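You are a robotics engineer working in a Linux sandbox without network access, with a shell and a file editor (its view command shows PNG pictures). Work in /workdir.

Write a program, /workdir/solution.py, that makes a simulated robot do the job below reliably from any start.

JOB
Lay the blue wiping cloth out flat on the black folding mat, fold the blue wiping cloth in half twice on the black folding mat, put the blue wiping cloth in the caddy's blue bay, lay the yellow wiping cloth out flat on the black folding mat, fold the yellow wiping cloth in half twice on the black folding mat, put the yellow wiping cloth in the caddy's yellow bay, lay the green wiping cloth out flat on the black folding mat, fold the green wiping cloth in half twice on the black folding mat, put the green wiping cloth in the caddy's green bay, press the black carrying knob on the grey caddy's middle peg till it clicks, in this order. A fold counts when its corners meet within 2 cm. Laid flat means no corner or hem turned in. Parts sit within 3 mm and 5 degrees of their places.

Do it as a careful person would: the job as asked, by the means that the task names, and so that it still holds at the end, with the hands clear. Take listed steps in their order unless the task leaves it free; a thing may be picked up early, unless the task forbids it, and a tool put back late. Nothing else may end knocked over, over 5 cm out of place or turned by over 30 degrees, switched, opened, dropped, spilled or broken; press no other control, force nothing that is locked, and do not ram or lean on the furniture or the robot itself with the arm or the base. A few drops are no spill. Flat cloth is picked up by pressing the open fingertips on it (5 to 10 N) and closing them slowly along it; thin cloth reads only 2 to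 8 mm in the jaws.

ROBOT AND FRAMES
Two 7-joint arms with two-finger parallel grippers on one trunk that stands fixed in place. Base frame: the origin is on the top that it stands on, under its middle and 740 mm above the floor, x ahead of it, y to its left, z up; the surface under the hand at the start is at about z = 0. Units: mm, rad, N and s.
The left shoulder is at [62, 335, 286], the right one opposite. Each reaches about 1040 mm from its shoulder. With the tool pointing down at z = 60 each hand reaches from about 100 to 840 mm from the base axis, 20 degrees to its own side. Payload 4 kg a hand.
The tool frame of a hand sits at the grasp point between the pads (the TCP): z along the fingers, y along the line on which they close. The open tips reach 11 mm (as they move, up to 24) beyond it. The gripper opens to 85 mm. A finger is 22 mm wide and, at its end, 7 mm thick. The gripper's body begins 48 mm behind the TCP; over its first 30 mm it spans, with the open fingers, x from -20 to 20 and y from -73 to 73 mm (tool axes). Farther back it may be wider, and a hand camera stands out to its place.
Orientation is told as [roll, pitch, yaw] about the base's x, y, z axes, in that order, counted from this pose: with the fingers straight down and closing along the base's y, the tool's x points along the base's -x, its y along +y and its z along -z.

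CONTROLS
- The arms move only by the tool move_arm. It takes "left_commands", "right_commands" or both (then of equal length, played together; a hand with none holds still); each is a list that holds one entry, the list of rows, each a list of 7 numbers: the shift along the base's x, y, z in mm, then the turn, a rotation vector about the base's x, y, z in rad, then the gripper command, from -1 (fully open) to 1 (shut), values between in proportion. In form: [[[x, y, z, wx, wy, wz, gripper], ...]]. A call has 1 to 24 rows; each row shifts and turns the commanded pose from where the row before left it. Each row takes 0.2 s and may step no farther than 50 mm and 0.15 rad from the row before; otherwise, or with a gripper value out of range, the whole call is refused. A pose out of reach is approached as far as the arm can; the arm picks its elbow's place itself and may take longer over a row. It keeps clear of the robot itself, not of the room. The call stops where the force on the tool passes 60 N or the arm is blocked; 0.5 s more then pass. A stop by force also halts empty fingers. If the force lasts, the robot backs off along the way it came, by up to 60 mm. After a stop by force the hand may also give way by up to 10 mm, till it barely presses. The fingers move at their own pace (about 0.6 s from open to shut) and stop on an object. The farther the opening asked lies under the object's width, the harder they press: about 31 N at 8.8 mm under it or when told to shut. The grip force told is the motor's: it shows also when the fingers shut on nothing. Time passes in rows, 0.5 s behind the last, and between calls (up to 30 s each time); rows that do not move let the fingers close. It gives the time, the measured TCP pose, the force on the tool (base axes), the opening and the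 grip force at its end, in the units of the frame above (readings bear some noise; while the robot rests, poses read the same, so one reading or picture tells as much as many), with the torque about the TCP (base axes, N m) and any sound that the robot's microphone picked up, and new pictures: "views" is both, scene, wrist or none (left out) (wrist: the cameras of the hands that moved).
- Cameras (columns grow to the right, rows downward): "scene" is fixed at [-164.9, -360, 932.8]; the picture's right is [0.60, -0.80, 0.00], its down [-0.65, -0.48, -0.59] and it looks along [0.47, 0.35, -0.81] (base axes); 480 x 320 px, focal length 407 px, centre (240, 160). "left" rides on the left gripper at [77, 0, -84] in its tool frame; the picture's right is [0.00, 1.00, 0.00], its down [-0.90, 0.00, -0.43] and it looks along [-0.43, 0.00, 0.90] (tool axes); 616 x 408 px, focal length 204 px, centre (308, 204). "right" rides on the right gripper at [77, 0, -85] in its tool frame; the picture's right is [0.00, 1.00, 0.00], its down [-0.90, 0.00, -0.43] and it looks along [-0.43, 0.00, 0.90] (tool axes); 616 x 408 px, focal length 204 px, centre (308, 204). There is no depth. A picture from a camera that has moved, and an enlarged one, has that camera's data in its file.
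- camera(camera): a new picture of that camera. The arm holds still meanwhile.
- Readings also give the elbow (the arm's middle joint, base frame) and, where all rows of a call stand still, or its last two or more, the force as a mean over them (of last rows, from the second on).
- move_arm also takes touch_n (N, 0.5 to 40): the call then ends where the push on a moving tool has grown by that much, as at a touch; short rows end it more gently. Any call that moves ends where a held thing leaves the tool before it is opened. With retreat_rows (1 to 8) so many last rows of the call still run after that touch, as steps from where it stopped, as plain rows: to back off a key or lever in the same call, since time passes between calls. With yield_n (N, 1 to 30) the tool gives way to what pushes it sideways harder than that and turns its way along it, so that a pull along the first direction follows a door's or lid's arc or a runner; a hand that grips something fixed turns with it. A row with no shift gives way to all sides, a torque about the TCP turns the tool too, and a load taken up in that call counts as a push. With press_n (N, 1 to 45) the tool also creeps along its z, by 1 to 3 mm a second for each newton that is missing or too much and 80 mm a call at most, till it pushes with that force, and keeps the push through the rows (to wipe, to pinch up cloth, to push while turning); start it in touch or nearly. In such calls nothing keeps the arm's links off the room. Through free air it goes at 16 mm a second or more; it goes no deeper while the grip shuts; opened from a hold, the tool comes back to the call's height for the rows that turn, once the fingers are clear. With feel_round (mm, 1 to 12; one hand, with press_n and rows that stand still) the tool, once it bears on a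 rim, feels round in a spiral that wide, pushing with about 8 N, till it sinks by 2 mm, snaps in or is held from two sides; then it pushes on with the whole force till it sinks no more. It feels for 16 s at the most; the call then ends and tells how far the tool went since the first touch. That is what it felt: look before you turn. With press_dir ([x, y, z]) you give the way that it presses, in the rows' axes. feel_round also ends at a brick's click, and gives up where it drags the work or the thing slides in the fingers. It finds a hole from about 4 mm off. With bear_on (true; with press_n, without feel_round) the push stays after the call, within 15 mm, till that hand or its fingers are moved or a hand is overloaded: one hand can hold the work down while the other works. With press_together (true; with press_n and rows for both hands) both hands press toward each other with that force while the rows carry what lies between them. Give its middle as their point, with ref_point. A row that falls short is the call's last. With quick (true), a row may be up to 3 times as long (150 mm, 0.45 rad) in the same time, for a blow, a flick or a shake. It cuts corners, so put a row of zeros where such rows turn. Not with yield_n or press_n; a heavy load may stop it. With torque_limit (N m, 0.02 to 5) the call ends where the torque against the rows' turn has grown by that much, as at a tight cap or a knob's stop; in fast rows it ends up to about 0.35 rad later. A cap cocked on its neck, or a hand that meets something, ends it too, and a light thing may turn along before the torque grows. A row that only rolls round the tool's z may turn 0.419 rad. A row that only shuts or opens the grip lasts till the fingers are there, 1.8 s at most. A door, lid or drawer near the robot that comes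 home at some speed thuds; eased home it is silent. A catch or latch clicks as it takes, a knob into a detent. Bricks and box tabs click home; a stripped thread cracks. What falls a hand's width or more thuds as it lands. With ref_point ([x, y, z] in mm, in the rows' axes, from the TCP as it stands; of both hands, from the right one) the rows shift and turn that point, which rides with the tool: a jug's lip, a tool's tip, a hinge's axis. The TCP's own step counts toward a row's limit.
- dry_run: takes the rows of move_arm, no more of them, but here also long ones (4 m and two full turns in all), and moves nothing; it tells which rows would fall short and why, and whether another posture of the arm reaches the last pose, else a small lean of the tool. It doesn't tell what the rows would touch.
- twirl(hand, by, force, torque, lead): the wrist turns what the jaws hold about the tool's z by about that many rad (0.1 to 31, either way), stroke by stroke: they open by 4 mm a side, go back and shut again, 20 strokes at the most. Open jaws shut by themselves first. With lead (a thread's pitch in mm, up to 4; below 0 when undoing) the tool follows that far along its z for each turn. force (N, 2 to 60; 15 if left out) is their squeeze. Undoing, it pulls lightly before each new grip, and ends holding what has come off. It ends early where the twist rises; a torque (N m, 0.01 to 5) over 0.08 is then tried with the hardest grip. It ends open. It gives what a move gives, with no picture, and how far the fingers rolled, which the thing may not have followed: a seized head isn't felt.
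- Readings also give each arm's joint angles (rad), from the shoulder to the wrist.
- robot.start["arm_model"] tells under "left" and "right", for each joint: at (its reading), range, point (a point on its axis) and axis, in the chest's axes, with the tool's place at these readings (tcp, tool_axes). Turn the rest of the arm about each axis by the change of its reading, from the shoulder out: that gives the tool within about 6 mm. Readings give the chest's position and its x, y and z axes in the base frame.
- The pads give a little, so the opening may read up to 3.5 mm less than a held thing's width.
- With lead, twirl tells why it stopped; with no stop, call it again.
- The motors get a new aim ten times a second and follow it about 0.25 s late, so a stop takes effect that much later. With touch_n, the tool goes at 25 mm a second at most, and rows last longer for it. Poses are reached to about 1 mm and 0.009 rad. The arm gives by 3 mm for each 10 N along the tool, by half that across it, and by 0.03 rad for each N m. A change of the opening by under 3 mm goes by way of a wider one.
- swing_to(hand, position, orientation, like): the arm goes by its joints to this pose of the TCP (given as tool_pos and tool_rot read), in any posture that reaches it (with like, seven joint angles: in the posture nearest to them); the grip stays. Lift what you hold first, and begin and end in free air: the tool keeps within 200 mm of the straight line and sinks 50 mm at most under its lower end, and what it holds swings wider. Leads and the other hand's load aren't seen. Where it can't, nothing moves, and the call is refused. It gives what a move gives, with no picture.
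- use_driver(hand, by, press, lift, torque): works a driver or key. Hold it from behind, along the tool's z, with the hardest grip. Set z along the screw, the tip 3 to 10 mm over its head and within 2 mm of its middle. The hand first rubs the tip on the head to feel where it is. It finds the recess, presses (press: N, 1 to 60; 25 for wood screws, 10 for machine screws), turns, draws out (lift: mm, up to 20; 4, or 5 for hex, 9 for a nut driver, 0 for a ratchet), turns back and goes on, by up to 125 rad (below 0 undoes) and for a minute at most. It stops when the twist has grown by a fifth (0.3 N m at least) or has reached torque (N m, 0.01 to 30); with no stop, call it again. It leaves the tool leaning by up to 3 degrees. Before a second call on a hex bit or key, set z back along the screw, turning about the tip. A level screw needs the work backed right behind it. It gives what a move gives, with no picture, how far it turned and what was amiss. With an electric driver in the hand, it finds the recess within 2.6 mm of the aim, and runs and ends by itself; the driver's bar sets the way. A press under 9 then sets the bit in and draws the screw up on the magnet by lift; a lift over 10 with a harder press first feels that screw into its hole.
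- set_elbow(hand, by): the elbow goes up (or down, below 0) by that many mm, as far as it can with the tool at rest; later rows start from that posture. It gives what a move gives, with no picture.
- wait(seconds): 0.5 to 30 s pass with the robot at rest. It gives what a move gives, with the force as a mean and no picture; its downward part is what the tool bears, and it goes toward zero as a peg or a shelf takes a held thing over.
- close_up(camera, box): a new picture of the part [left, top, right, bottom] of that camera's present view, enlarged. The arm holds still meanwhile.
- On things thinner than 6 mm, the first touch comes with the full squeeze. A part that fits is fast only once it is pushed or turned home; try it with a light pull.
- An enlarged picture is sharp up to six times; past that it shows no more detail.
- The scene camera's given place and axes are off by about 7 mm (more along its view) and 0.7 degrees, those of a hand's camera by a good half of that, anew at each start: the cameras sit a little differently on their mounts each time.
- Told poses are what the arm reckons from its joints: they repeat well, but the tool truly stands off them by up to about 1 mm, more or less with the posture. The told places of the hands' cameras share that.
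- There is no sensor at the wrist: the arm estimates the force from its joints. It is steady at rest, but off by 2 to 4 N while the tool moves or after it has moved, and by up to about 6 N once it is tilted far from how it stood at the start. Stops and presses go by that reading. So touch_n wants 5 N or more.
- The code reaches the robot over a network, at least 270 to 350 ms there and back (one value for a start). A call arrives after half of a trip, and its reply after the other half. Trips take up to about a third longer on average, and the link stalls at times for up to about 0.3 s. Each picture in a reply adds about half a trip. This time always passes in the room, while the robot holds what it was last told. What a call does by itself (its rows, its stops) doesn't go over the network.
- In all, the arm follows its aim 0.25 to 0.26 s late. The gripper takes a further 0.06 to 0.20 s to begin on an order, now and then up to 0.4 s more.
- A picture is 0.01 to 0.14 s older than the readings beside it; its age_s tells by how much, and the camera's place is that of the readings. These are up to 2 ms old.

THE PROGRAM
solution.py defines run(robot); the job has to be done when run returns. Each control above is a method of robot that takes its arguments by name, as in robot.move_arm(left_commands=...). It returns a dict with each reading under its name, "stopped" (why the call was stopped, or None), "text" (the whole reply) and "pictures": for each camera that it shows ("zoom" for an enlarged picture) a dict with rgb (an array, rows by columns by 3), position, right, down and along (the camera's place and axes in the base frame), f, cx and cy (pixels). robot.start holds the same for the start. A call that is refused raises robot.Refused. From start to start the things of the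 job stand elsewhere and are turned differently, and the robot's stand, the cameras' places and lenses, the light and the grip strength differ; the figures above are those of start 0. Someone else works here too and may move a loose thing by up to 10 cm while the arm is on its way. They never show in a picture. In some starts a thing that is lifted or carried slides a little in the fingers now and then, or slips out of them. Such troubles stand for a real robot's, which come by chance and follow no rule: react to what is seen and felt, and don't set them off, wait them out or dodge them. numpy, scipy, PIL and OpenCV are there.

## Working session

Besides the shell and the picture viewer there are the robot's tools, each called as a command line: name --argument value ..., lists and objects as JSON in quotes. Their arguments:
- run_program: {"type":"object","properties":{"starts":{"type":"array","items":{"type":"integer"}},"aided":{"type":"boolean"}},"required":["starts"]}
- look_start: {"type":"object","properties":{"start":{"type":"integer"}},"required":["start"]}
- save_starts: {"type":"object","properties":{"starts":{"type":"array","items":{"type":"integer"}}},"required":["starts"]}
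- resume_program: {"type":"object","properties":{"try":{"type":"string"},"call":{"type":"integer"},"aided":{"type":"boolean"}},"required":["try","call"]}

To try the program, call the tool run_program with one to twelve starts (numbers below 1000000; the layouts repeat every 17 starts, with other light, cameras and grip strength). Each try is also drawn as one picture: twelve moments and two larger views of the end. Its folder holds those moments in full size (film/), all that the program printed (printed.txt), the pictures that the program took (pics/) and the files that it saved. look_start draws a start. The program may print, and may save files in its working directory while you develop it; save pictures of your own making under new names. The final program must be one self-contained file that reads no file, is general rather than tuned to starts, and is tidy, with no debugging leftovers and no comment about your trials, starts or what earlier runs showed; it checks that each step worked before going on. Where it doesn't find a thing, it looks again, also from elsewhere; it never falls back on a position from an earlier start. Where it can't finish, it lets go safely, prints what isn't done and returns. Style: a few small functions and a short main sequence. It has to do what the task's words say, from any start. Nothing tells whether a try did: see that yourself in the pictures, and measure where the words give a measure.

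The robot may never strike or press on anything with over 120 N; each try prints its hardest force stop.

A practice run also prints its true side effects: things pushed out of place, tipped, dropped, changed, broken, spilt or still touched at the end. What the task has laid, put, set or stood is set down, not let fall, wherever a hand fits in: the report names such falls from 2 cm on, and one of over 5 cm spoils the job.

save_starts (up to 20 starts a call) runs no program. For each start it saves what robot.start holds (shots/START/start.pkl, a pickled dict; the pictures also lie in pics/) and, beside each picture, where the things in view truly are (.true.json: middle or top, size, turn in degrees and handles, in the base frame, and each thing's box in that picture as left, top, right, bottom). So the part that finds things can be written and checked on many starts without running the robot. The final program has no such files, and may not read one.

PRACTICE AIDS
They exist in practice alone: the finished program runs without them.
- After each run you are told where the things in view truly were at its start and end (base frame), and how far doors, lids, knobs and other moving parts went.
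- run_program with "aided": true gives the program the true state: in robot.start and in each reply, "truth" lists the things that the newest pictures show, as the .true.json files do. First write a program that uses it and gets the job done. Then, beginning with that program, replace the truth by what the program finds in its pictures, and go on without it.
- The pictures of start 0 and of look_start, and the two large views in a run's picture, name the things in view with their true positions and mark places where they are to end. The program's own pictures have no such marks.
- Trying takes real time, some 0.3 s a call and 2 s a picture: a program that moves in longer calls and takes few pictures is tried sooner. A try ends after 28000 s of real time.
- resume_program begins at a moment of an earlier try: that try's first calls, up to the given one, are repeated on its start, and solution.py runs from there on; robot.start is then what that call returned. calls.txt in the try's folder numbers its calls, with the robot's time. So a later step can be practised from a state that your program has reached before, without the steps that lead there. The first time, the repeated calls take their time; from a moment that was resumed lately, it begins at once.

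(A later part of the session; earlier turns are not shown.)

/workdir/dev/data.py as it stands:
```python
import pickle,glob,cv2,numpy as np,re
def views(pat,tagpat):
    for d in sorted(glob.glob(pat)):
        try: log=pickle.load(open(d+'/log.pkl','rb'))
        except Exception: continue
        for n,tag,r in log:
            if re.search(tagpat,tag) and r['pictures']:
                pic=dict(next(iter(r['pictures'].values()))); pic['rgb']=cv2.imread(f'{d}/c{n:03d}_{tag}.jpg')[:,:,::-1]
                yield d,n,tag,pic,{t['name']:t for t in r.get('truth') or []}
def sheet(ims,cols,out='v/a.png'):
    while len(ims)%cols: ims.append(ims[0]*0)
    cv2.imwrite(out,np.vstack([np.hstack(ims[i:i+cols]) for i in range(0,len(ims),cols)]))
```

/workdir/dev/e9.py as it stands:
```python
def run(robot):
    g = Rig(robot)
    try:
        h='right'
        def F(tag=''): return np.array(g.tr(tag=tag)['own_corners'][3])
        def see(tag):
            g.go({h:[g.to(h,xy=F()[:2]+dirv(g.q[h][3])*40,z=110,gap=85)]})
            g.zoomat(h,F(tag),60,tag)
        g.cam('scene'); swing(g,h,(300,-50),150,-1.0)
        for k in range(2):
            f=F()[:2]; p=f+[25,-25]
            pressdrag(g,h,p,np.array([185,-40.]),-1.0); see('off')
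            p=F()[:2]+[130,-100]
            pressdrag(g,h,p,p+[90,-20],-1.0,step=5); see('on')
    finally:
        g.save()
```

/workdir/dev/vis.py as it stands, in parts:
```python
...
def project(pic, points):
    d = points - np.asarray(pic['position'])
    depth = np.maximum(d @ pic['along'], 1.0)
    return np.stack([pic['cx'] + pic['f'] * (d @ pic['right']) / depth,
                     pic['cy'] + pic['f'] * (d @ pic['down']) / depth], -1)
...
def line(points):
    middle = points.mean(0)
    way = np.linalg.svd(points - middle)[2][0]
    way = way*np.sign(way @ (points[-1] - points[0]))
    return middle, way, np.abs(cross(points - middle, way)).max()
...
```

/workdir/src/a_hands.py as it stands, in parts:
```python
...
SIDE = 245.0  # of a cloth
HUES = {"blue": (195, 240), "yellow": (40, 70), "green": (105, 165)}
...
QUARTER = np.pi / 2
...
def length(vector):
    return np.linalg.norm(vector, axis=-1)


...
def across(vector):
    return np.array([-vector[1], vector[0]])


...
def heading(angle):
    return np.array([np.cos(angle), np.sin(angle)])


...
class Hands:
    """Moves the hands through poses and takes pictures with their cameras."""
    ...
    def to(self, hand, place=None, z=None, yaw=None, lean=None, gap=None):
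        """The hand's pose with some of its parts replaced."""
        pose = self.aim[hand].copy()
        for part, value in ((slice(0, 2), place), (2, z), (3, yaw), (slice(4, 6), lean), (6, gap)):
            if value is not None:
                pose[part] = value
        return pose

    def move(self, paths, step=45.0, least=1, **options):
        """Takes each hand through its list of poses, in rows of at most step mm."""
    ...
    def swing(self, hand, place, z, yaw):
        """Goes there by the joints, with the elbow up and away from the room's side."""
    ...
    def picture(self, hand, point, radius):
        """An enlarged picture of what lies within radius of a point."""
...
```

View /workdir/v/a.png

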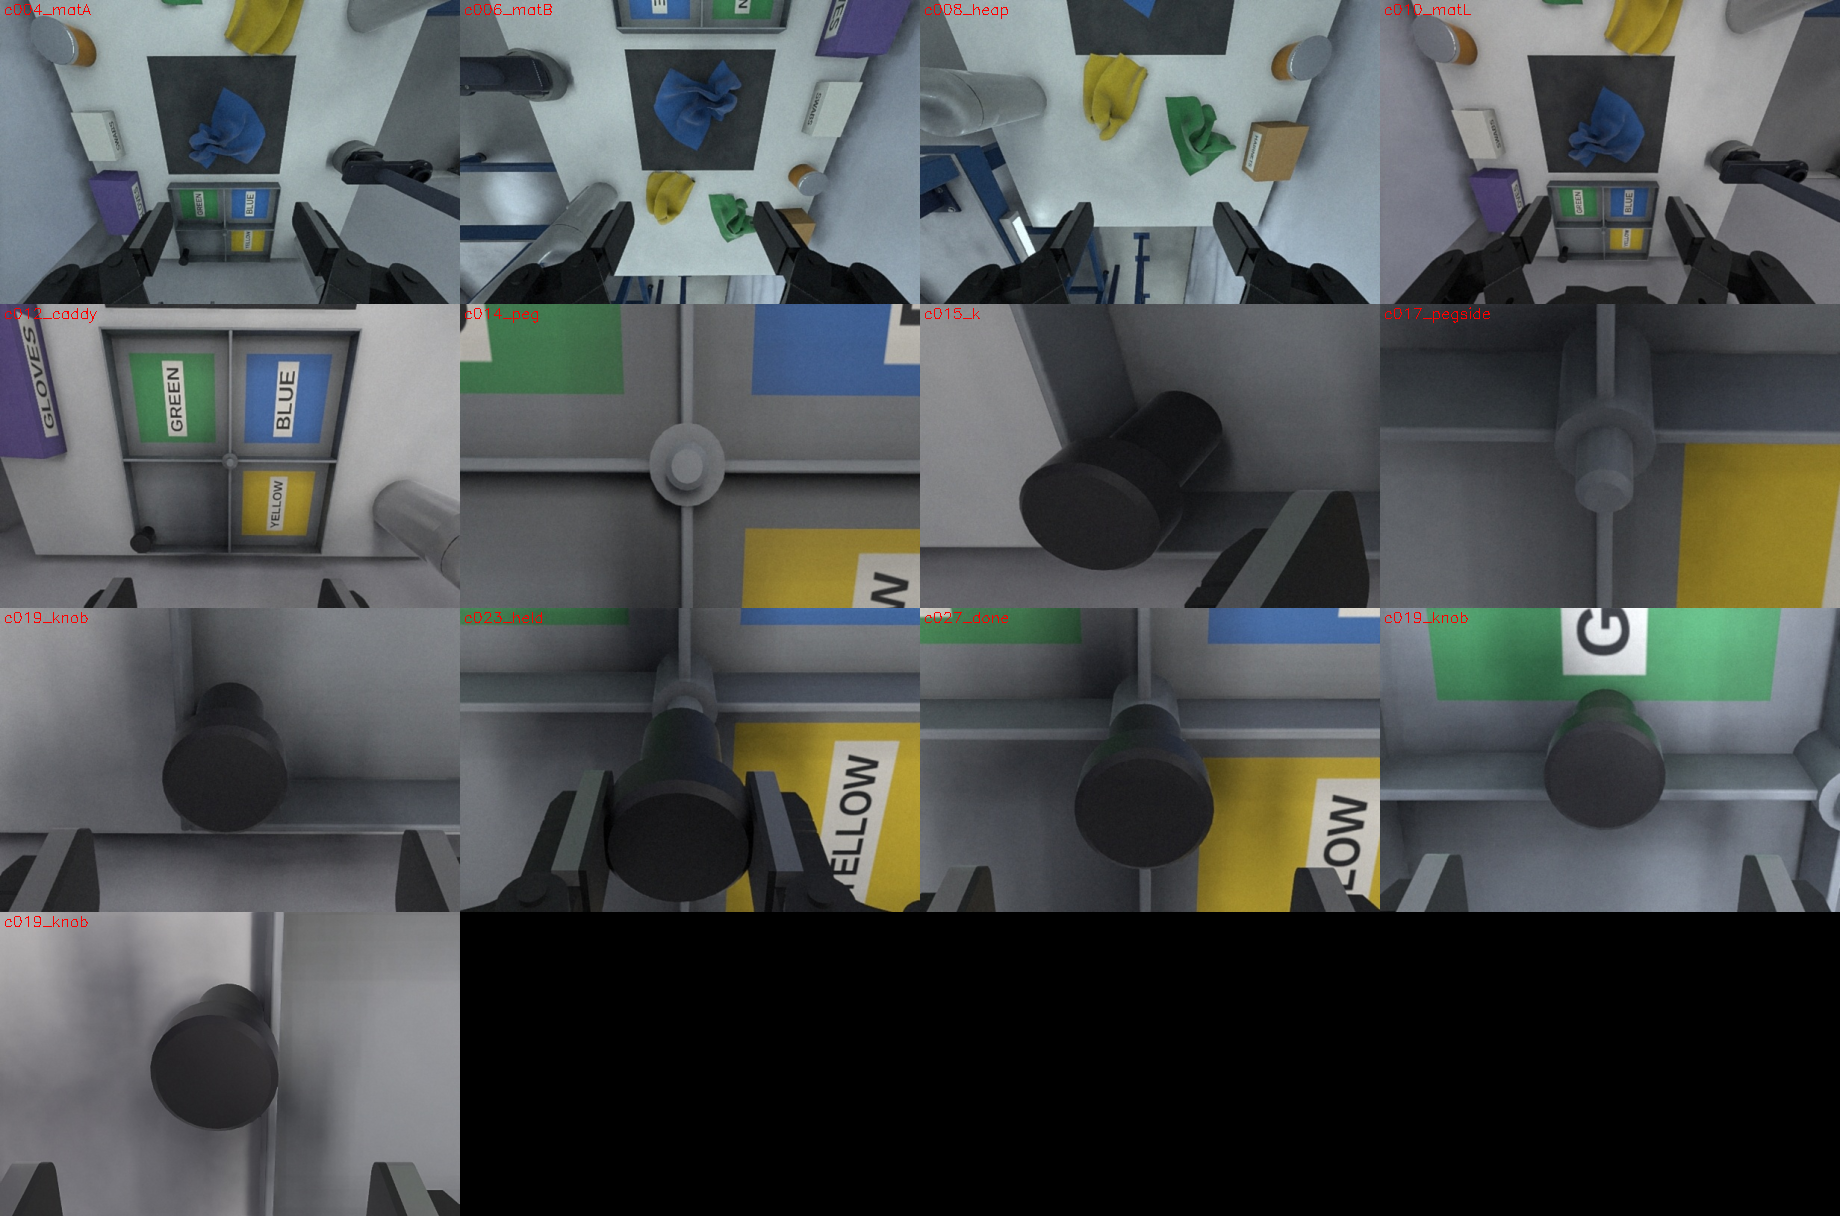

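```bash
cd /workdir
grep -H "leant" runs/022_*/log.txt; python3 - <<'E'
import pickle,glob
for d in ('runs/022_start8','runs/022_start4'):
  for n,tag,r in pickle.load(open(d+'/log.pkl','rb')):
    if 'left_elbow' in r and (n<3 or n>8): print(n,tag,r['left_tool_pos'],r['left_joint angles'],r['left_elbow'])
import re
for d in sorted(glob.glob('runs/0*')):
  try: L=pickle.load(open(d+'/log.pkl','rb'))
  except Exception: continue
  for e in L:
    r=e[-1]
    if 'leant on' in r['text']: print(d,re.findall(r'.*leant on.*',r['text']),r['left_elbow'],r['left_tool_pos'])
E
```

```text
runs/022_start4/log.txt:   TEXT the left upper arm leant on something, up to 61 N
runs/022_start8/log.txt:   TEXT the left upper arm leant on something, up to 59 N
2  [419.8, 170.5, 284.3] [0.691, 0.232, 0.351, 1.679, -0.084, 1.246, 1.248] [139.9, 271.0, 694.7]
9 matL [339.9, -103.5, 353.7] [1.129, 0.501, 0.253, 1.052, -0.12, 1.6, 0.663] [151.9, 148.9, 654.0]
11 caddy [359.8, 247.7, 354.3] [0.382, -0.007, 0.119, 1.714, -0.002, 1.433, 1.307] [59.8, 336.1, 706.9]
13 peg [360.0, 324.9, 144.0] [-0.058, 0.243, -0.082, 2.203, 0.028, 0.702, 1.529] [159.9, 341.2, 694.0]
16 k [360.2, 168.7, 124.0] [0.374, 0.361, -0.154, 2.119, 0.094, 0.665, 0.979] [198.9, 281.0, 680.0]
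18 pegside [502.6, 372.2, 126.5] [-0.117, 0.531, -0.026, 1.787, 0.014, 0.822, 1.66] [270.0, 360.0, 649.0]
20 knob [509.7, 385.0, 57.9] [-0.147, 0.668, -0.03, 1.819, 0.026, 0.653, 1.677] [317.2, 372.9, 616.0]
21 knob [510.4, 385.0, 57.8] [-0.141, 0.67, -0.024, 1.812, 0.026, 0.66, 1.667] [318.0, 372.2, 616.0]
22 knob [362.0, 246.0, 116.4] [0.206, 0.332, -0.08, 2.204, 0.049, 0.611, 1.255] [194.0, 307.1, 683.9]
24 held [361.4, 246.5, 106.3] [0.211, 0.356, -0.075, 2.218, 0.059, 0.576, 1.243] [204.0, 304.9, 680.2]
25 held [360.4, 248.2, 91.5] [0.192, 0.387, -0.084, 2.248, 0.054, 0.506, 1.251] [217.0, 304.9, 675.1]
26 held [360.7, 246.7, 143.9] [0.187, 0.267, -0.099, 2.168, 0.045, 0.716, 1.258] [169.0, 315.0, 692.0]
2  [419.8, 170.7, 284.4] [0.686, 0.229, 0.342, 1.682, -0.08, 1.241, 1.243] [139.0, 273.0, 695.0]
9 matL [339.5, -102.9, 353.8] [1.122, 0.499, 0.236, 1.054, -0.106, 1.6, 0.649] [152.9, 150.1, 655.2]
11 caddy [359.8, 247.5, 354.1] [0.391, -0.005, 0.127, 1.712, -0.002, 1.433, 1.304] [61.1, 336.1, 706.9]
13 peg [360.0, 324.5, 143.8] [-0.058, 0.241, -0.084, 2.208, 0.033, 0.695, 1.518] [159.1, 340.8, 694.8]
16 k [360.4, 168.4, 123.6] [0.368, 0.365, -0.157, 2.112, 0.094, 0.672, 0.979] [200.8, 281.0, 679.0]
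18 pegside [471.1, 366.4, 126.1] [-0.134, 0.476, -0.044, 1.888, 0.007, 0.777, 1.681] [250.1, 361.0, 660.1]
20 knob [471.9, 371.3, 57.7] [-0.126, 0.614, -0.031, 1.948, 0.033, 0.579, 1.648] [299.1, 366.0, 630.1]
21 knob [472.0, 370.3, 59.0] [-0.122, 0.611, -0.03, 1.95, 0.031, 0.581, 1.639] [298.0, 365.1, 630.8]
22 knob [361.4, 245.8, 116.0] [0.18, 0.332, -0.112, 2.208, 0.065, 0.607, 1.229] [195.0, 311.0, 684.0]
24 held [361.6, 246.9, 107.8] [0.182, 0.354, -0.108, 2.215, 0.073, 0.581, 1.223] [203.9, 308.9, 680.9]
25 held [360.4, 247.9, 90.3] [0.141, 0.391, -0.129, 2.251, 0.065, 0.494, 1.262] [219.2, 312.8, 675.1]
26 held [360.9, 248.0, 144.8] [0.15, 0.265, -0.136, 2.168, 0.054, 0.716, 1.246] [168.9, 319.0, 692.0]
runs/003_start0 ['the left upper arm leant on something, up to 82 N'] [58.1, 373.1, 703.9] [350.5, 291.8, 303.7]
runs/003_start1 ['the left upper arm leant on something, up to 24 N'] [53.1, 380.0, 703.8] [349.9, 302.2, 306.5]
runs/003_start1 ['the left upper arm leant on something, up to 6 N'] [53.1, 380.0, 703.8] [350.0, 302.1, 306.7]
runs/003_start1 ['the left upper arm leant on something, up to 7 N'] [53.1, 380.0, 703.8] [350.0, 302.2, 306.7]
runs/003_start1 ['the left upper arm leant on something, up to 6 N'] [53.1, 380.0, 703.8] [350.0, 302.1, 306.7]
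runs/003_start1 ['the left upper arm leant on something, up to 6 N'] [53.1, 380.0, 703.8] [350.0, 302.2, 306.7]
runs/003_start1 ['the left upper arm leant on something, up to 7 N'] [53.1, 380.0, 703.8] [350.0, 302.2, 306.6]
runs/003_start1 ['the left upper arm leant on something, up to 8 N'] [53.1, 380.0, 703.8] [350.0, 302.2, 306.7]
runs/003_start2 ['the left upper arm leant on something, up to 24 N'] [52.0, 379.0, 704.0] [349.7, 303.3, 306.5]
runs/003_start3 ['the left upper arm leant on something, up to 25 N'] [51.0, 379.1, 703.7] [349.8, 302.5, 306.8]
runs/012_start1 ['the left upper arm leant on something, up to 47 N'] [449.0, 397.0, 431.1] [433.0, 92.4, 30.7]
runs/012_start1 ['the left upper arm leant on something, up to 50 N'] [445.9, 397.1, 439.0] [424.2, 90.2, 42.7]
runs/012_start1 ['the left upper arm leant on something, up to 11 N'] [447.0, 396.9, 438.0] [424.1, 90.1, 42.3]
runs/012_start1 ['the left upper arm leant on something, up to 12 N'] [447.0, 396.9, 438.0] [424.1, 90.0, 42.2]
runs/012_start1 ['the left upper arm leant on something, up to 11 N'] [447.0, 396.9, 438.0] [424.0, 90.0, 42.2]
runs/012_start1 ['the left upper arm leant on something, up to 12 N'] [447.0, 396.9, 438.0] [423.9, 90.0, 42.2]
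runs/012_start1 ['the left upper arm leant on something, up to 125 N'] [447.1, 397.8, 438.1] [419.8, 84.6, 43.2]
runs/012_start1 ['the left upper arm leant on something, up to 102 N'] [447.0, 398.0, 436.9] [411.4, 67.8, 55.2]
runs/012_start1 ['the left upper arm leant on something, up to 96 N'] [443.0, 398.0, 447.0] [402.4, 68.3, 70.5]
runs/012_start1 ['the left upper arm leant on something, up to 116 N'] [445.0, 398.9, 441.0] [406.6, 61.4, 71.4]
runs/012_start1 ['the left upper arm leant on something, up to 48 N'] [445.1, 398.1, 441.9] [406.6, 61.4, 71.4]
runs/012_start1 ['the left forearm leant on something, up to 32 N'] [435.0, 398.0, 464.1] [433.2, 71.1, 161.8]
runs/012_start1 ['the left forearm leant on something, up to 9 N'] [435.0, 398.0, 465.0] [434.4, 71.7, 162.6]
runs/012_start11 ['the left upper arm leant on something, up to 40 N'] [178.0, 377.0, 686.9] [275.3, 302.1, 87.8]
runs/012_start11 ['the left upper arm leant on something, up to 26 N'] [202.9, 347.9, 681.0] [420.1, 171.2, 230.2]
runs/012_start13 ['the left upper arm leant on something, up to 32 N'] [201.0, 376.0, 680.2] [272.8, 305.2, 73.7]
runs/012_start13 ['the left upper arm leant on something, up to 50 N'] [187.9, 377.0, 684.0] [290.2, 288.4, 91.7]
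runs/012_start13 ['the left upper arm leant on something, up to 11 N'] [186.8, 377.2, 684.1] [289.9, 288.6, 92.2]
runs/012_start13 ['the left upper arm leant on something, up to 19 N'] [188.1, 376.8, 683.9] [289.8, 288.6, 92.2]
runs/012_start13 ['the left upper arm leant on something, up to 11 N'] [188.1, 376.8, 683.9] [289.7, 288.6, 92.1]
runs/012_start13 ['the left upper arm leant on something, up to 13 N'] [188.1, 376.8, 683.9] [289.7, 288.4, 92.1]
runs/012_start13 ['the left upper arm leant on something, up to 17 N'] [188.1, 376.8, 683.9] [289.7, 288.4, 92.1]
runs/012_start13 ['the left upper arm leant on something, up to 16 N'] [188.1, 376.8, 683.9] [289.7, 288.4, 92.1]
runs/012_start13 ['the left upper arm leant on something, up to 11 N'] [211.1, 356.1, 677.8] [419.7, 170.2, 230.2]
runs/012_start16 ['the left wrist leant on something, up to 16 N'] [267.8, 242.9, 641.1] [347.4, 11.4, 164.6]
runs/012_start3 ['the left upper arm leant on something, up to 48 N'] [140.0, 372.8, 696.9] [277.6, 293.7, 116.1]
runs/012_start6 ['the left upper arm leant on something, up to 51 N'] [168.0, 370.0, 690.9] [278.8, 289.8, 93.5]
runs/012_start6 ['the left upper arm leant on something, up to 36 N'] [181.0, 377.8, 685.8] [366.9, 201.1, 179.9]
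runs/012_start6 ['the left upper arm leant on something, up to 390 N'] [208.9, 379.0, 677.0] [369.6, 194.2, 171.2]
runs/012_start6 ['the left upper arm leant on something, up to 25 N'] [213.0, 384.0, 673.8] [368.4, 192.3, 171.1]
runs/012_start6 ['the left upper arm leant on something, up to 35 N'] [142.2, 375.8, 696.1] [307.1, 360.0, 110.5]
runs/012_start6 ['the left upper arm leant on something, up to 60 N'] [151.1, 376.2, 694.0] [309.7, 360.3, 103.8]
runs/012_start6 ['the left upper arm leant on something, up to 60 N'] [157.0, 369.9, 693.0] [312.8, 354.5, 100.3]
runs/012_start6 ['the left upper arm leant on something, up to 861 N'] [125.9, 383.9, 698.0] [371.7, 232.2, 156.9]
runs/012_start6 ['the left upper arm leant on something, up to 606 N'] [120.0, 385.0, 698.9] [372.5, 213.9, 164.8]
runs/012_start6 ['the left upper arm leant on something, up to 509 N'] [119.2, 385.1, 698.9] [378.7, 207.1, 173.1]
runs/012_start6 ['the left upper arm leant on something, up to 553 N'] [107.9, 381.9, 700.9] [370.7, 184.4, 196.2]
runs/012_start6 ['the left upper arm leant on something, up to 250 N'] [107.9, 378.0, 701.0] [372.9, 185.1, 194.4]
runs/012_start6 ['the left upper arm leant on something, up to 9 N'] [137.0, 297.0, 698.0] [217.5, -80.8, 260.6]
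runs/012_start6 ['the left upper arm leant on something, up to 42 N'] [400.9, 396.9, 522.9] [426.7, -15.0, 143.6]
runs/012_start6 ['the left upper arm leant on something, up to 63 N'] [398.1, 395.1, 529.0] [437.4, -13.7, 144.9]
runs/012_start8 ['the left forearm leant on something, up to 67 N'] [325.2, 386.1, 608.0] [325.5, 66.2, 266.3]
runs/012_start8 ['the left forearm leant on something, up to 53 N'] [330.9, 386.8, 603.0] [339.8, 69.8, 260.0]
runs/012_start8 ['the left forearm leant on something, up to 117 N'] [329.0, 399.9, 603.1] [342.3, 73.7, 261.6]
runs/012_start8 ['the left forearm leant on something, up to 38 N'] [329.0, 397.9, 603.2] [345.5, 76.0, 261.3]
runs/012_start8 ['the left upper arm leant on something, up to 30 N'] [394.0, 398.0, 533.1] [432.3, 77.4, 171.5]
runs/012_start8 ['the left upper arm leant on something, up to 4 N'] [394.0, 398.0, 533.1] [432.7, 77.4, 171.6]
runs/012_start9 ['the left upper arm leant on something, up to 53 N'] [205.2, 376.1, 678.0] [272.3, 303.6, 71.9]
runs/012_start9 ['the left upper arm leant on something, up to 55 N'] [202.9, 370.0, 680.0] [276.8, 285.2, 78.7]
runs/019_start5 ['the left upper arm leant on something, up to 62 N'] [61.0, 389.0, 703.0] [226.8, 222.4, 193.1]
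runs/020_start5 ['the left upper arm leant on something, up to 61 N'] [58.1, 389.1, 702.1] [223.6, 222.7, 192.0]
runs/022_start4 ['the left upper arm leant on something, up to 61 N'] [250.1, 361.0, 660.1] [471.1, 366.4, 126.1]
runs/022_start8 ['the left upper arm leant on something, up to 59 N'] [270.0, 360.0, 649.0] [502.6, 372.2, 126.5]
```

View /workdir/runs/022_start8/film.png

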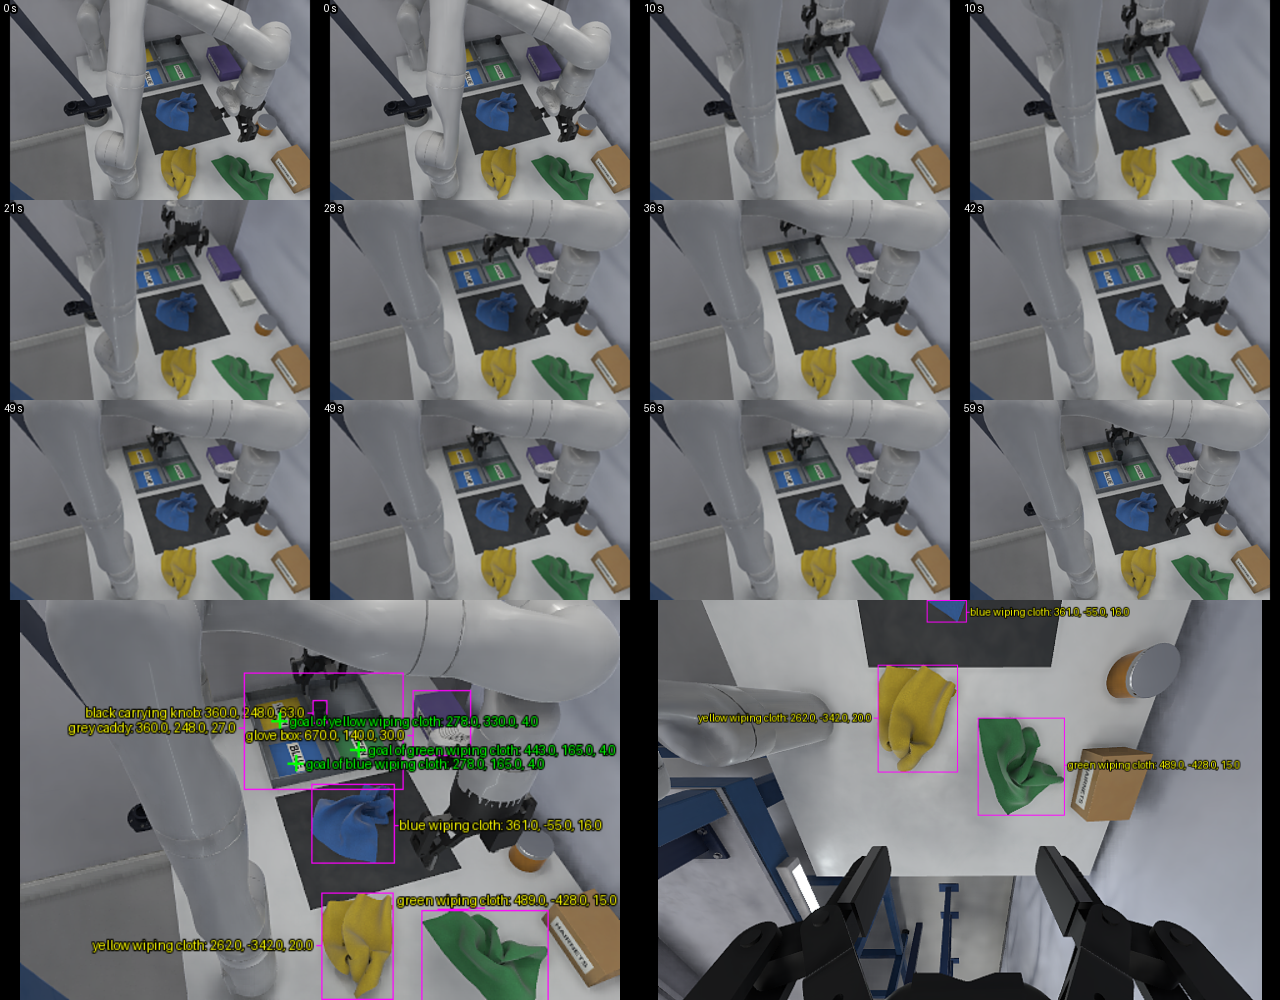

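```bash
cd /workdir && cat > dev/e18.py <<'E'
def run(robot):
    g=Hands(robot)
    g.swing('left',np.array([400,100.]),120,QUARTER)
    g.swing('right',np.array([400,-250.]),250,-3*QUARTER)
    g.move({'right':[g.to('right',[400,-120],150,lean=(0,0.9))],'left':[g.to('left',gap=44)]})
    tag('a'); g.picture('right',np.array([400,100,230.]),150)
    g.move({'left':[g.to('left',yaw=np.pi,gap=0)]})
    tag('b'); g.picture('right',np.array([400,100,230.]),150)
    g.move({'left':[g.to('left',yaw=3*QUARTER,gap=0)]})
    tag('c'); g.picture('right',np.array([400,100,230.]),150)
E
cat src/a_hands.py dev/e18.py dev/proxy.py > solution.py
```

```text
(no output)
```

run_program --starts '[0]' --aided true

```text
start 0: the program ran to its end; ended at 32 s after 8 calls; force stops 0; side effects: none; picture: runs/023_start0/film.png
truly, at the start (base frame, mm): blue wiping cloth middle [311.0, -80.0, 17.0], its own corners [[380.0, 11.0, 3.0], [357.0, -106.0, 3.0], [292.0, -200.0, 23.0], [257.0, -50.0, 3.0]], 40% lying open; black folding mat top [360.0, -95.0, 2.0], turned -90.0 degrees; caddy's blue bay top [278.0, 166.0, 4.0], turned -90.0 degrees; yellow wiping cloth middle [267.0, -376.0, 16.0], its own corners [[228.0, -382.0, 1.0], [260.0, -469.0, 2.0], [338.0, -311.0, 1.0], [189.0, -277.0, 3.0]], 41% lying open; caddy's yellow bay top [278.0, 331.0, 4.0], turned -90.0 degrees; green wiping cloth middle [505.0, -386.0, 14.0], its own corners [[393.0, -314.0, 1.0], [535.0, -343.0, 1.0], [596.0, -387.0, 1.0], [523.0, -507.0, 7.0]], 40% lying open; caddy's green bay top [443.0, 166.0, 4.0], turned -90.0 degrees; black carrying knob middle [510.0, 359.0, 29.0], turned -4.0 degrees; hand paste tin middle [670.0, -260.0, 30.0], turned -90.0 degrees; hairnet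 box middle [670.0, -460.0, 35.0], turned -87.0 degrees; glove box middle [670.0, 140.0, 30.0], turned -93.0 degrees; grey caddy middle [360.0, 248.0, 27.0], turned -90.0 degrees; swab box middle [670.0, -70.0, 23.0], turned -91.0 degrees
truly, at the end (base frame, mm): blue wiping cloth middle [311.0, -80.0, 17.0], its own corners [[380.0, 11.0, 3.0], [357.0, -106.0, 3.0], [292.0, -200.0, 23.0], [257.0, -50.0, 3.0]], 40% lying open; black folding mat top [360.0, -95.0, 2.0], turned -90.0 degrees; caddy's blue bay top [278.0, 166.0, 4.0], turned -90.0 degrees; yellow wiping cloth middle [267.0, -376.0, 16.0], its own corners [[228.0, -382.0, 1.0], [260.0, -469.0, 2.0], [338.0, -311.0, 1.0], [189.0, -277.0, 3.0]], 41% lying open; caddy's yellow bay top [278.0, 331.0, 4.0], turned -90.0 degrees; green wiping cloth middle [505.0, -386.0, 14.0], its own corners [[393.0, -314.0, 1.0], [535.0, -343.0, 1.0], [596.0, -387.0, 1.0], [523.0, -507.0, 7.0]], 40% lying open; caddy's green bay top [443.0, 166.0, 4.0], turned -90.0 degrees; black carrying knob middle [510.0, 359.0, 29.0], turned -4.0 degrees; grey caddy middle [360.0, 248.0, 27.0], turned -90.0 degrees; glove box middle [670.0, 140.0, 30.0], turned -93.0 degrees; swab box middle [670.0, -70.0, 23.0], turned -91.0 degrees; hand paste tin middle [670.0, -260.0, 30.0], turned -90.0 degrees; hairnet box middle [670.0, -460.0, 35.0], turned -87.0 degrees
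```

```bash
cd /workdir && python3 - <<'E'
import sys; sys.path.insert(0,'dev')
from data import *; from vis import project
ims=[]
for d,n,tag,pic,T in views('runs/023*','.'):
    x,z=np.meshgrid(np.arange(250,550,.5),np.arange(400,100,-.5))
    uv=project(pic,np.dstack([x,x*0+(25 if tag=='a' else 100),z])).astype(np.float32)
    im=cv2.remap(np.ascontiguousarray(pic['rgb'][:,:,::-1]),uv,None,1); im=(255*(im/255.)**.6).astype(np.uint8)
    for k in range(0,600,100): cv2.line(im,(k,0),(k,599),(0,200,255),1); cv2.line(im,(0,k+60),(599,k+60),(0,200,255),1)
    ims.append(im)
sheet(ims,3)
E
```

```text
(no output)
```

View /workdir/v/a.png

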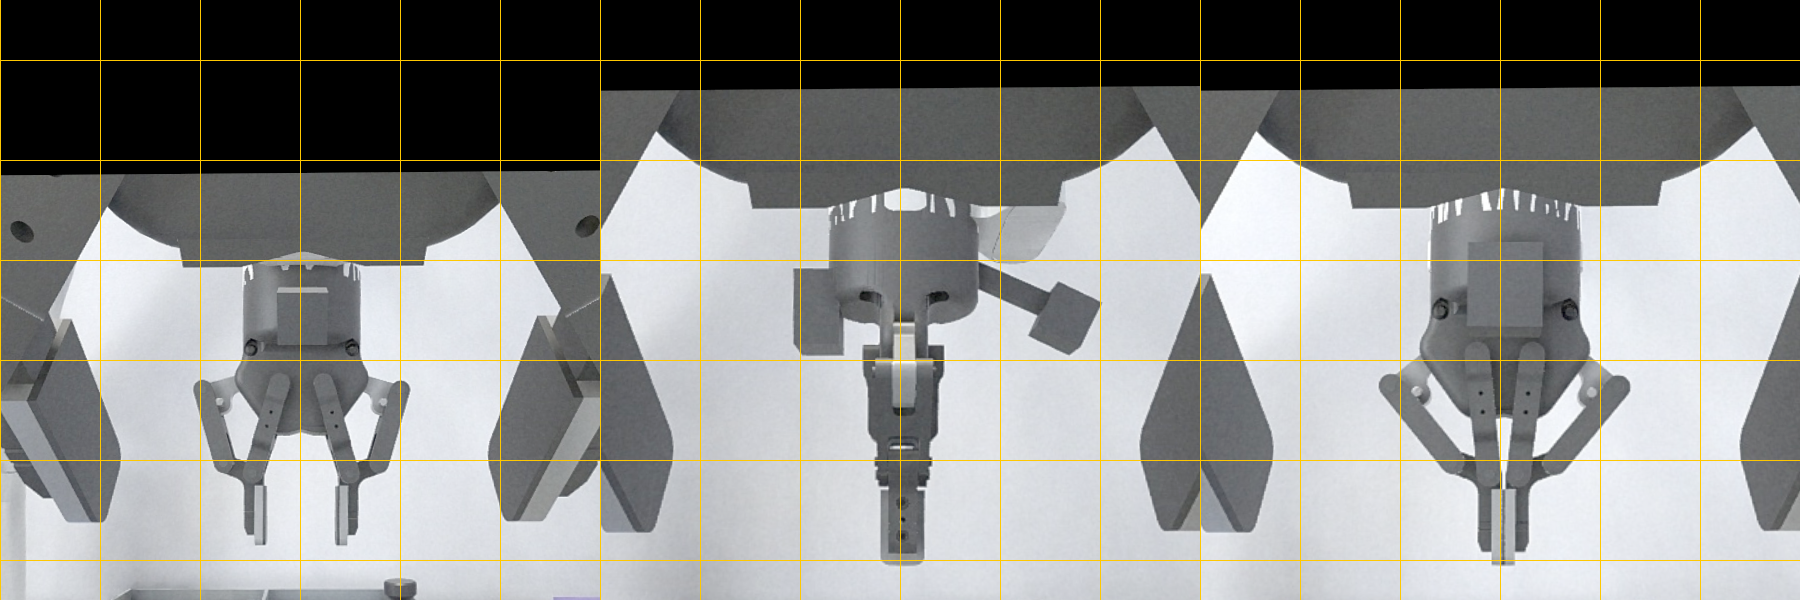

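```bash
cd /workdir; grep -n -B6 -A8 "touch_n" dev/e9.py dev/e10.py dev/e8.py 2>/dev/null | cut -c1-220 | head -60; grep -h "as much as was asked\|by as much" runs/012_start5/log.txt runs/013_start5/log.txt runs/012_start2/log.txt | cut -c1-120 | head
```

```text
dev/e10.py-4-        g.cam('scene'); mat=np.array(g.tr('black fold')['top']); name='blue'
dev/e10.py-5-        swing(g,'left',(mat[0]+60,170),280,0.8); swing(g,'right',(mat[0]+60,-330),300,-0.8)
dev/e10.py-6-        g.cam('scene')
dev/e10.py-7-        sp=corners(g,name,{'left':3,'right':2}); g.tr(name,'pinched')
dev/e10.py-8-        def P(x,z,half,**k): return {h:g.to(h,xy=(mat[0]+x,mat[1]+SG[h]*half),z=z,yaw=SG[h]*0.785,**k) for h in HANDS}
dev/e10.py-9-        g.go(P(-110,45,88),step=20); g.tr(name,'moved')
dev/e10.py:10:        g.go(P(-110,45,105),step=4,touch_n=5); g.tr(name,'taut')
dev/e10.py-11-        half=(g.q['left'][1]-g.q['right'][1])/2-2
dev/e10.py-12-        g.go(P(-110,29,half),step=10)
dev/e10.py-13-        g.go({h:[g.q[h],g.to(h,xy=g.q[h][:2]+np.array([-1,SG[h]])*.707*22,gap=44)] for h in HANDS},n=4,press_n=4)
dev/e10.py-14-        g.go({h:g.to(h,z=120) for h in HANDS})
dev/e10.py-15-        view(g,mat,mat,'unpinched',name)
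dev/e10.py-16-        C=np.array(g.tr(name)['own_corners'])[:,:2]
dev/e10.py-17-        sp=corners(g,name,{'left':3,'right':2}); g.tr(name,'pinched')
dev/e10.py-18-        g.zoomat('right',g.pos('right'),50,'held')
--
dev/e8.py-33-                view(g,mat,np.array(g.tr(name)['centre']),name+'1',name,rad=160,stereo=True)
dev/e8.py-34-            g.go({'right':park(g,'right',mat)},quick=True,step=90)
dev/e8.py-35-            held=grab(g,name,{'left':a})
dev/e8.py-36-            g.go({'left':g.to('left',xy=g.q['left'][:2]+[0,60 if name=='blue' else 20],z=90 if name=='blue' else 50)})
dev/e8.py-37-            held.update(grab(g,name,{'right':b}))
dev/e8.py-38-            g.go({h:[g.to(h,z=150),g.to(h,xy=(mat[0],mat[1]+SG[h]*85),z=310,yaw=turn_to(g,h,held[h],-SG[h]*np.pi/2))] for h in HANDS}); g.tr(name,'up')
dev/e8.py:39:            g.go({h:g.to(h,xy=(mat[0],mat[1]+SG[h]*108)) for h in HANDS},step=4,touch_n=5); g.tr(name,'stretched')
dev/e8.py-40-            half=(g.q['left'][1]-g.q['right'][1])/2-3
dev/e8.py-41-            lay(g,mat,1,half,210,name)
dev/e8.py-42-            view(g,mat,mat,name+'laid',name,stereo=True)
dev/e8.py-43-            if name=='green': break
dev/e8.py-44-            m=np.array(g.tr(name)['centre']); u=np.array([0,1.])
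dev/e8.py-45-            g.go({'right':park(g,'right',mat)},quick=True,step=90)
dev/e8.py-46-            pinch(g,{'left':(m[:2],u,0.)},gap=70,keep=0.3)
dev/e8.py-47-            bay=(mat[0]-82,165 if name=='blue' else 300)
#17 [63] t=47.7 l p=[307.9, -13.5, 311.7] yaw=0.00 F=[0.8, -7.6, 0.1] o=2.1 ff=21.9 j7=2.047 el=[175, 270, 685] stopped 
#17 [63] t=47.7 r p=[304.3, -178.7, 310.3] yaw=-3.14 F=[0.5, 8.0, -1.7] o=3.2 ff=21.4 j7=-0.579 el=[56, -355, 706] stopp
#91 [357] t=211.7 l p=[309.6, -16.8, 311.8] yaw=0.00 F=[-0.2, -4.3, 0.7] o=3.2 ff=21.6 j7=2.569 el=[232, 289, 668] stopp
#91 [357] t=211.7 r p=[313.6, -170.0, 309.9] yaw=-0.00 F=[0.3, 4.2, 0.0] o=1.6 ff=22.3 j7=0.567 el=[290, -489, 600] stopgrep: runs/012_start5/log.txt: No such file or directory
```

```bash
cd /workdir && cat > src/b_see.py <<'E'


# ---------------------------------------------------------------- seeing

class Plan:
    """A picture redrawn on a level plane, one pixel to the millimetre."""

    def __init__(self, picture, centre, half=260, z=4.0):
        self.picture, self.origin = picture, centre - half
        x, y = np.meshgrid(*(start + np.arange(2 * half) for start in self.origin))
        self.points = np.dstack([x, y])
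        rays = np.dstack([x, y, np.full_like(x, z)]) - picture["position"]
        slopes = rays @ np.c_[picture["right"], picture["down"]] / np.maximum(rays @ picture["along"], 1)[..., None]
        pixels = (picture["f"] * slopes + (picture["cx"] - 0.5, picture["cy"] - 0.5)).astype(np.float32)
        above_fingers = slopes[..., 1] < 0.16
        self.seen = ((pixels >= 0) & (pixels <= picture["rgb"].shape[1::-1])).all(2) & above_fingers
        rgb = cv2.remap(np.float32(picture["rgb"]), pixels, None, cv2.INTER_LINEAR, borderMode=cv2.BORDER_REPLICATE)
        rgb = cv2.GaussianBlur(rgb, (0, 0), 0.6)
        greys = rgb[self.seen & (np.ptp(rgb, axis=2) < 0.3 * rgb.max(2))]
        cast = np.median(greys / greys.mean(1, keepdims=True), axis=0) if len(greys) else 1.0
        self.rgb = np.float32(rgb / cast)
        self.hue, self.saturation, self.value = cv2.split(cv2.cvtColor(self.rgb, cv2.COLOR_RGB2HSV))

    def coloured(self, colour):
        low, high = HUES[colour]
        vivid = (self.saturation > 0.28) & (self.saturation * self.value > 14)
        return self.seen & vivid & (self.hue > low) & (self.hue < high)

    def outlines(self, mask, least):
        """The outlines of the patches of at least that area, largest first, anticlockwise in 1 mm steps."""
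        mask = cv2.morphologyEx(np.uint8(mask), cv2.MORPH_CLOSE, np.ones((3, 3), np.uint8))
        mask = cv2.morphologyEx(mask, cv2.MORPH_OPEN, np.ones((3, 3), np.uint8))
        found = cv2.findContours(mask, cv2.RETR_EXTERNAL, cv2.CHAIN_APPROX_NONE)[0]
        rings = []
        for contour in sorted(found, key=cv2.contourArea, reverse=True):
            if cv2.contourArea(contour) > least:
                ring = gaussian_filter1d(contour[::-1, 0] + self.origin, 1.0, axis=0, mode="wrap")
                along = np.cumsum(length(ring - np.roll(ring, 1, 0)))
                rings.append(np.column_stack([np.interp(np.arange(along[-1]), along, part, period=along[-1])
                                              for part in ring.T]))
        return rings


class Box:
    """The smallest rectangle round some points; its first axis is the one nearest to x."""

    def __init__(self, points):
        angle = np.radians((cv2.minAreaRect(np.float32(points))[2] + 45) % 90 - 45)
        self.angle, self.axes = angle, np.array([heading(angle), across(heading(angle))])
        local = points @ self.axes.T
        self.centre, self.size = (local.min(0) + local.max(0)) / 2 @ self.axes, np.ptp(local, axis=0)
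        self.filled = area(points) / self.size.prod()

    def holds(self, points, margin=0.0):
        return (abs((points - self.centre) @ self.axes.T) < self.size / 2 + margin).all(-1)


def area(ring):
    return cv2.contourArea(np.float32(ring))


def find_mat(plan):
    dark = plan.seen & (plan.value < 0.55 * np.percentile(plan.value[plan.seen], 75)) & (plan.saturation < 0.3)
    dark = cv2.morphologyEx(np.uint8(dark), cv2.MORPH_OPEN, np.ones((9, 9), np.uint8))
    for ring in plan.outlines(dark, 25000):
        box = Box(cv2.convexHull(np.float32(ring))[:, 0])
        if SIDE + 20 < box.size.min() and box.size.max() < 420 and box.filled > 0.9:
            return box
    return None


def find_label(plan, colour):
    """The coloured square on the floor of a bay."""
    for ring in plan.outlines(plan.coloured(colour), 5000):
        box = Box(cv2.convexHull(np.float32(ring))[:, 0])
        if 100 < box.size.min() and box.size.max() < 125 and box.filled > 0.9:
            return box
    return None


def rim_scores(plan, radius):
    """For each place, how the brightness changes outward at 24 points of a circle round it."""
    light = cv2.GaussianBlur(np.log(plan.rgb.mean(2) + 10), (0, 0), 0.7)
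    slope = np.dstack(np.gradient(light)[::-1])
    scores = []
    for way in map(heading, np.linspace(0, 2 * np.pi, 24, endpoint=False)):
        outward = slope @ way
        edge = np.float32(outward ** 3 / (length(slope) ** 3 + 0.012 ** 3) * plan.seen)
        scores.append(cv2.warpAffine(edge, np.c_[np.eye(2), -radius * way], edge.shape[::-1]))
    return np.array(scores)


def peak(plan, score, least):
    score = cv2.GaussianBlur(score, (0, 0), 0.8)
    dbg('peak', score.max())  #D
    return plan.points[np.unravel_index(score.argmax(), score.shape)] if score.max() > least else None


def find_knob(plan):
    """The knob's dark, round head, in a plan at the head's height."""
    dark = cv2.blur(plan.value, (19, 19)) < 0.6 * np.percentile(plan.value[plan.seen], 85)
    return peak(plan, rim_scores(plan, 17.7).mean(0) * dark, 0.4)


def find_peg(plan):
    """The round post under the peg, in a plan at the height of the caddy's walls."""
    return peak(plan, abs(rim_scores(plan, 12.0)).mean(0) * (cv2.blur(plan.saturation, (13, 13)) < 0.2), 0.4)
E
cat > dev/t2.py <<'E'
import sys; sys.path.insert(0,'dev')
from data import *
S=[]
def dbg(*a): S.append(round(float(a[1]),2))
exec(open('src/a_hands.py').read()+open('src/b_see.py').read())
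r=lambda v:None if v is None else np.round(v,1).tolist()
for d,n,tag,pic,T in views('runs/022*','.'):
    if d!=globals().get('D'):
        D=d; TT={}
        for _,_,rr in pickle.load(open(d+'/log.pkl','rb'))[:19]: TT.update({t['name']:t for t in rr.get('truth') or []})
        cad=np.array(TT['grey caddy']['centre'][:2]); kn=np.array(TT['black carrying knob']['centre'][:2]); print(d)
    S.clear(); e=lambda p,q:None if p is None else r(p-q)
    if tag.startswith('mat'):
        b=find_mat(Plan(pic,np.array([340,-100.]),z=2)); print(' ',tag,b and (r(b.centre),r(b.size),round(b.angle,3)))
    if tag=='caddy':
        p=Plan(pic,np.array([360,250.]))
        print(' ',tag,[(b:=find_label(p,c)) and (r(b.centre),r(b.size)) for c in HUES],'knob',e(find_knob(Plan(pic,cad,z=51)),kn),'peg',e(find_peg(Plan(pic,cad,130,z=38)),cad),S)
    if tag in('peg','pegside'): print(' ',tag,e(find_peg(Plan(pic,cad,40,z=38)),cad),S,[round(float(abs(rim_scores(Plan(pic,cad,40,z=38),k)).mean(0).max()),2) for k in (10,10.5,11,11.5,12,12.5,13)])
    if tag=='knob': print(' ',tag,e(find_knob(Plan(pic,kn,50,z=51)),kn),S)
E
python3 dev/t2.py
```

```text
runs/022_start0
  matA ([360.7, -96.0], [328.5, 297.8], np.float64(-0.005))
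  matB ([356.5, -94.0], [329.0, 296.0], np.float64(0.0))
  matL ([364.0, -94.5], [328.0, 297.0], np.float64(0.0))
  caddy [([282.0, 166.0], [118.0, 118.0]), ([281.5, 331.0], [121.0, 122.0]), ([447.0, 167.0], [117.9, 118.0])] knob [-10.0, -12.0] peg [-69.0, -92.0] [0.52, 0.71]
  peg [3.0, -1.0] [0.73] [0.69, 0.76, 0.84, 0.9, 0.87, 0.79, 0.61]
  pegside None [0.0] [0.0, 0.0, 0.0, 0.0, 0.0, 0.0, 0.0]
  knob [2.0, -3.0] [0.73]
runs/022_start14
  matA ([311.0, -93.1], [333.1, 301.3], np.float64(-0.004))
  matB ([310.5, -97.5], [333.0, 301.0], np.float64(0.0))
  matL ([311.0, -95.5], [335.4, 303.8], np.float64(0.004))
  caddy [([227.0, 162.5], [122.0, 121.0]), ([226.0, 331.0], [124.0, 124.0]), ([395.5, 163.0], [119.0, 120.0])] knob [3.0, -1.0] peg [1.0, -1.0] [0.7, 0.77]
  peg [4.0, -3.0] [0.75] [0.73, 0.74, 0.72, 0.79, 0.87, 0.87, 0.78]
  pegside None [0.0] [0.0, 0.0, 0.0, 0.0, 0.0, 0.0, 0.0]
  knob [5.0, 0.0] [0.76]
runs/022_start2
  matA ([309.5, -92.0], [325.0, 294.0], np.float64(0.0))
  matB ([312.0, -101.0], [324.0, 294.0], np.float64(0.0))
  matL ([307.5, -90.5], [329.0, 297.0], np.float64(0.0))
  caddy [([225.0, 170.0], [120.0, 120.0]), ([224.5, 335.5], [123.0, 123.0]), ([390.6, 170.4], [117.6, 118.3])] knob [-2.0, 4.0] peg [-2.0, 4.0] [0.66, 0.74]
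  peg [0.0, 4.0] [0.73] [0.7, 0.71, 0.8, 0.86, 0.84, 0.8, 0.62]
  pegside None [0.0] [0.0, 0.0, 0.0, 0.0, 0.0, 0.0, 0.0]
  knob [1.0, 6.0] [0.69]
runs/022_start3
  matA ([365.0, -97.0], [334.0, 302.0], np.float64(0.0))
  matB ([356.5, -94.4], [334.1, 302.7], np.float64(0.004))
  matL ([360.0, -91.5], [324.0, 293.0], np.float64(0.0))
  caddy [([279.0, 170.0], [118.0, 118.0]), ([279.0, 334.0], [120.0, 120.0]), ([442.0, 170.5], [116.0, 116.9])] knob [-1.0, 4.0] peg [-73.0, -88.0] [0.72, 0.71]
  peg [1.0, 4.0] [0.69] [0.68, 0.72, 0.8, 0.88, 0.83, 0.72, 0.62]
  pegside None [0.0] [0.0, 0.0, 0.0, 0.0, 0.0, 0.0, 0.0]
  knob [2.0, 5.0] [0.64]
runs/022_start4
  matA ([363.5, -91.5], [331.0, 299.0], np.float64(0.0))
  matB ([354.5, -101.0], [331.0, 300.0], np.float64(0.0))
  matL ([360.5, -95.0], [335.0, 304.0], np.float64(0.0))
  caddy [([276.0, 164.5], [122.0, 121.0]), ([276.0, 332.0], [124.0, 124.0]), ([444.0, 164.0], [120.0, 120.0])] knob [-257.0, 18.0] peg [0.0, 0.0] [0.52, 0.74]
  peg [1.0, -1.0] [0.75] [0.64, 0.67, 0.72, 0.79, 0.91, 0.88, 0.78]
  pegside None [0.0] [0.0, 0.0, 0.0, 0.0, 0.0, 0.0, 0.0]
  knob [2.0, 4.0] [0.53]
runs/022_start8
  matA ([360.5, -90.5], [333.0, 303.0], np.float64(0.0))
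  matB ([362.0, -101.5], [334.0, 303.0], np.float64(0.0))
  matL ([360.9, -92.4], [329.3, 298.5], np.float64(-0.005))
  caddy [([278.1, 169.0], [119.8, 120.0]), ([279.2, 334.2], [122.5, 122.5]), ([444.0, 168.0], [118.0, 118.0])] knob [-286.0, 5.0] peg [1.0, 3.0] [0.55, 0.72]
  peg [1.0, 2.0] [0.73] [0.72, 0.72, 0.77, 0.89, 0.86, 0.8, 0.65]
  pegside None [0.0] [0.0, 0.0, 0.0, 0.0, 0.0, 0.0, 0.0]
  knob [3.0, 5.0] [0.59]
```

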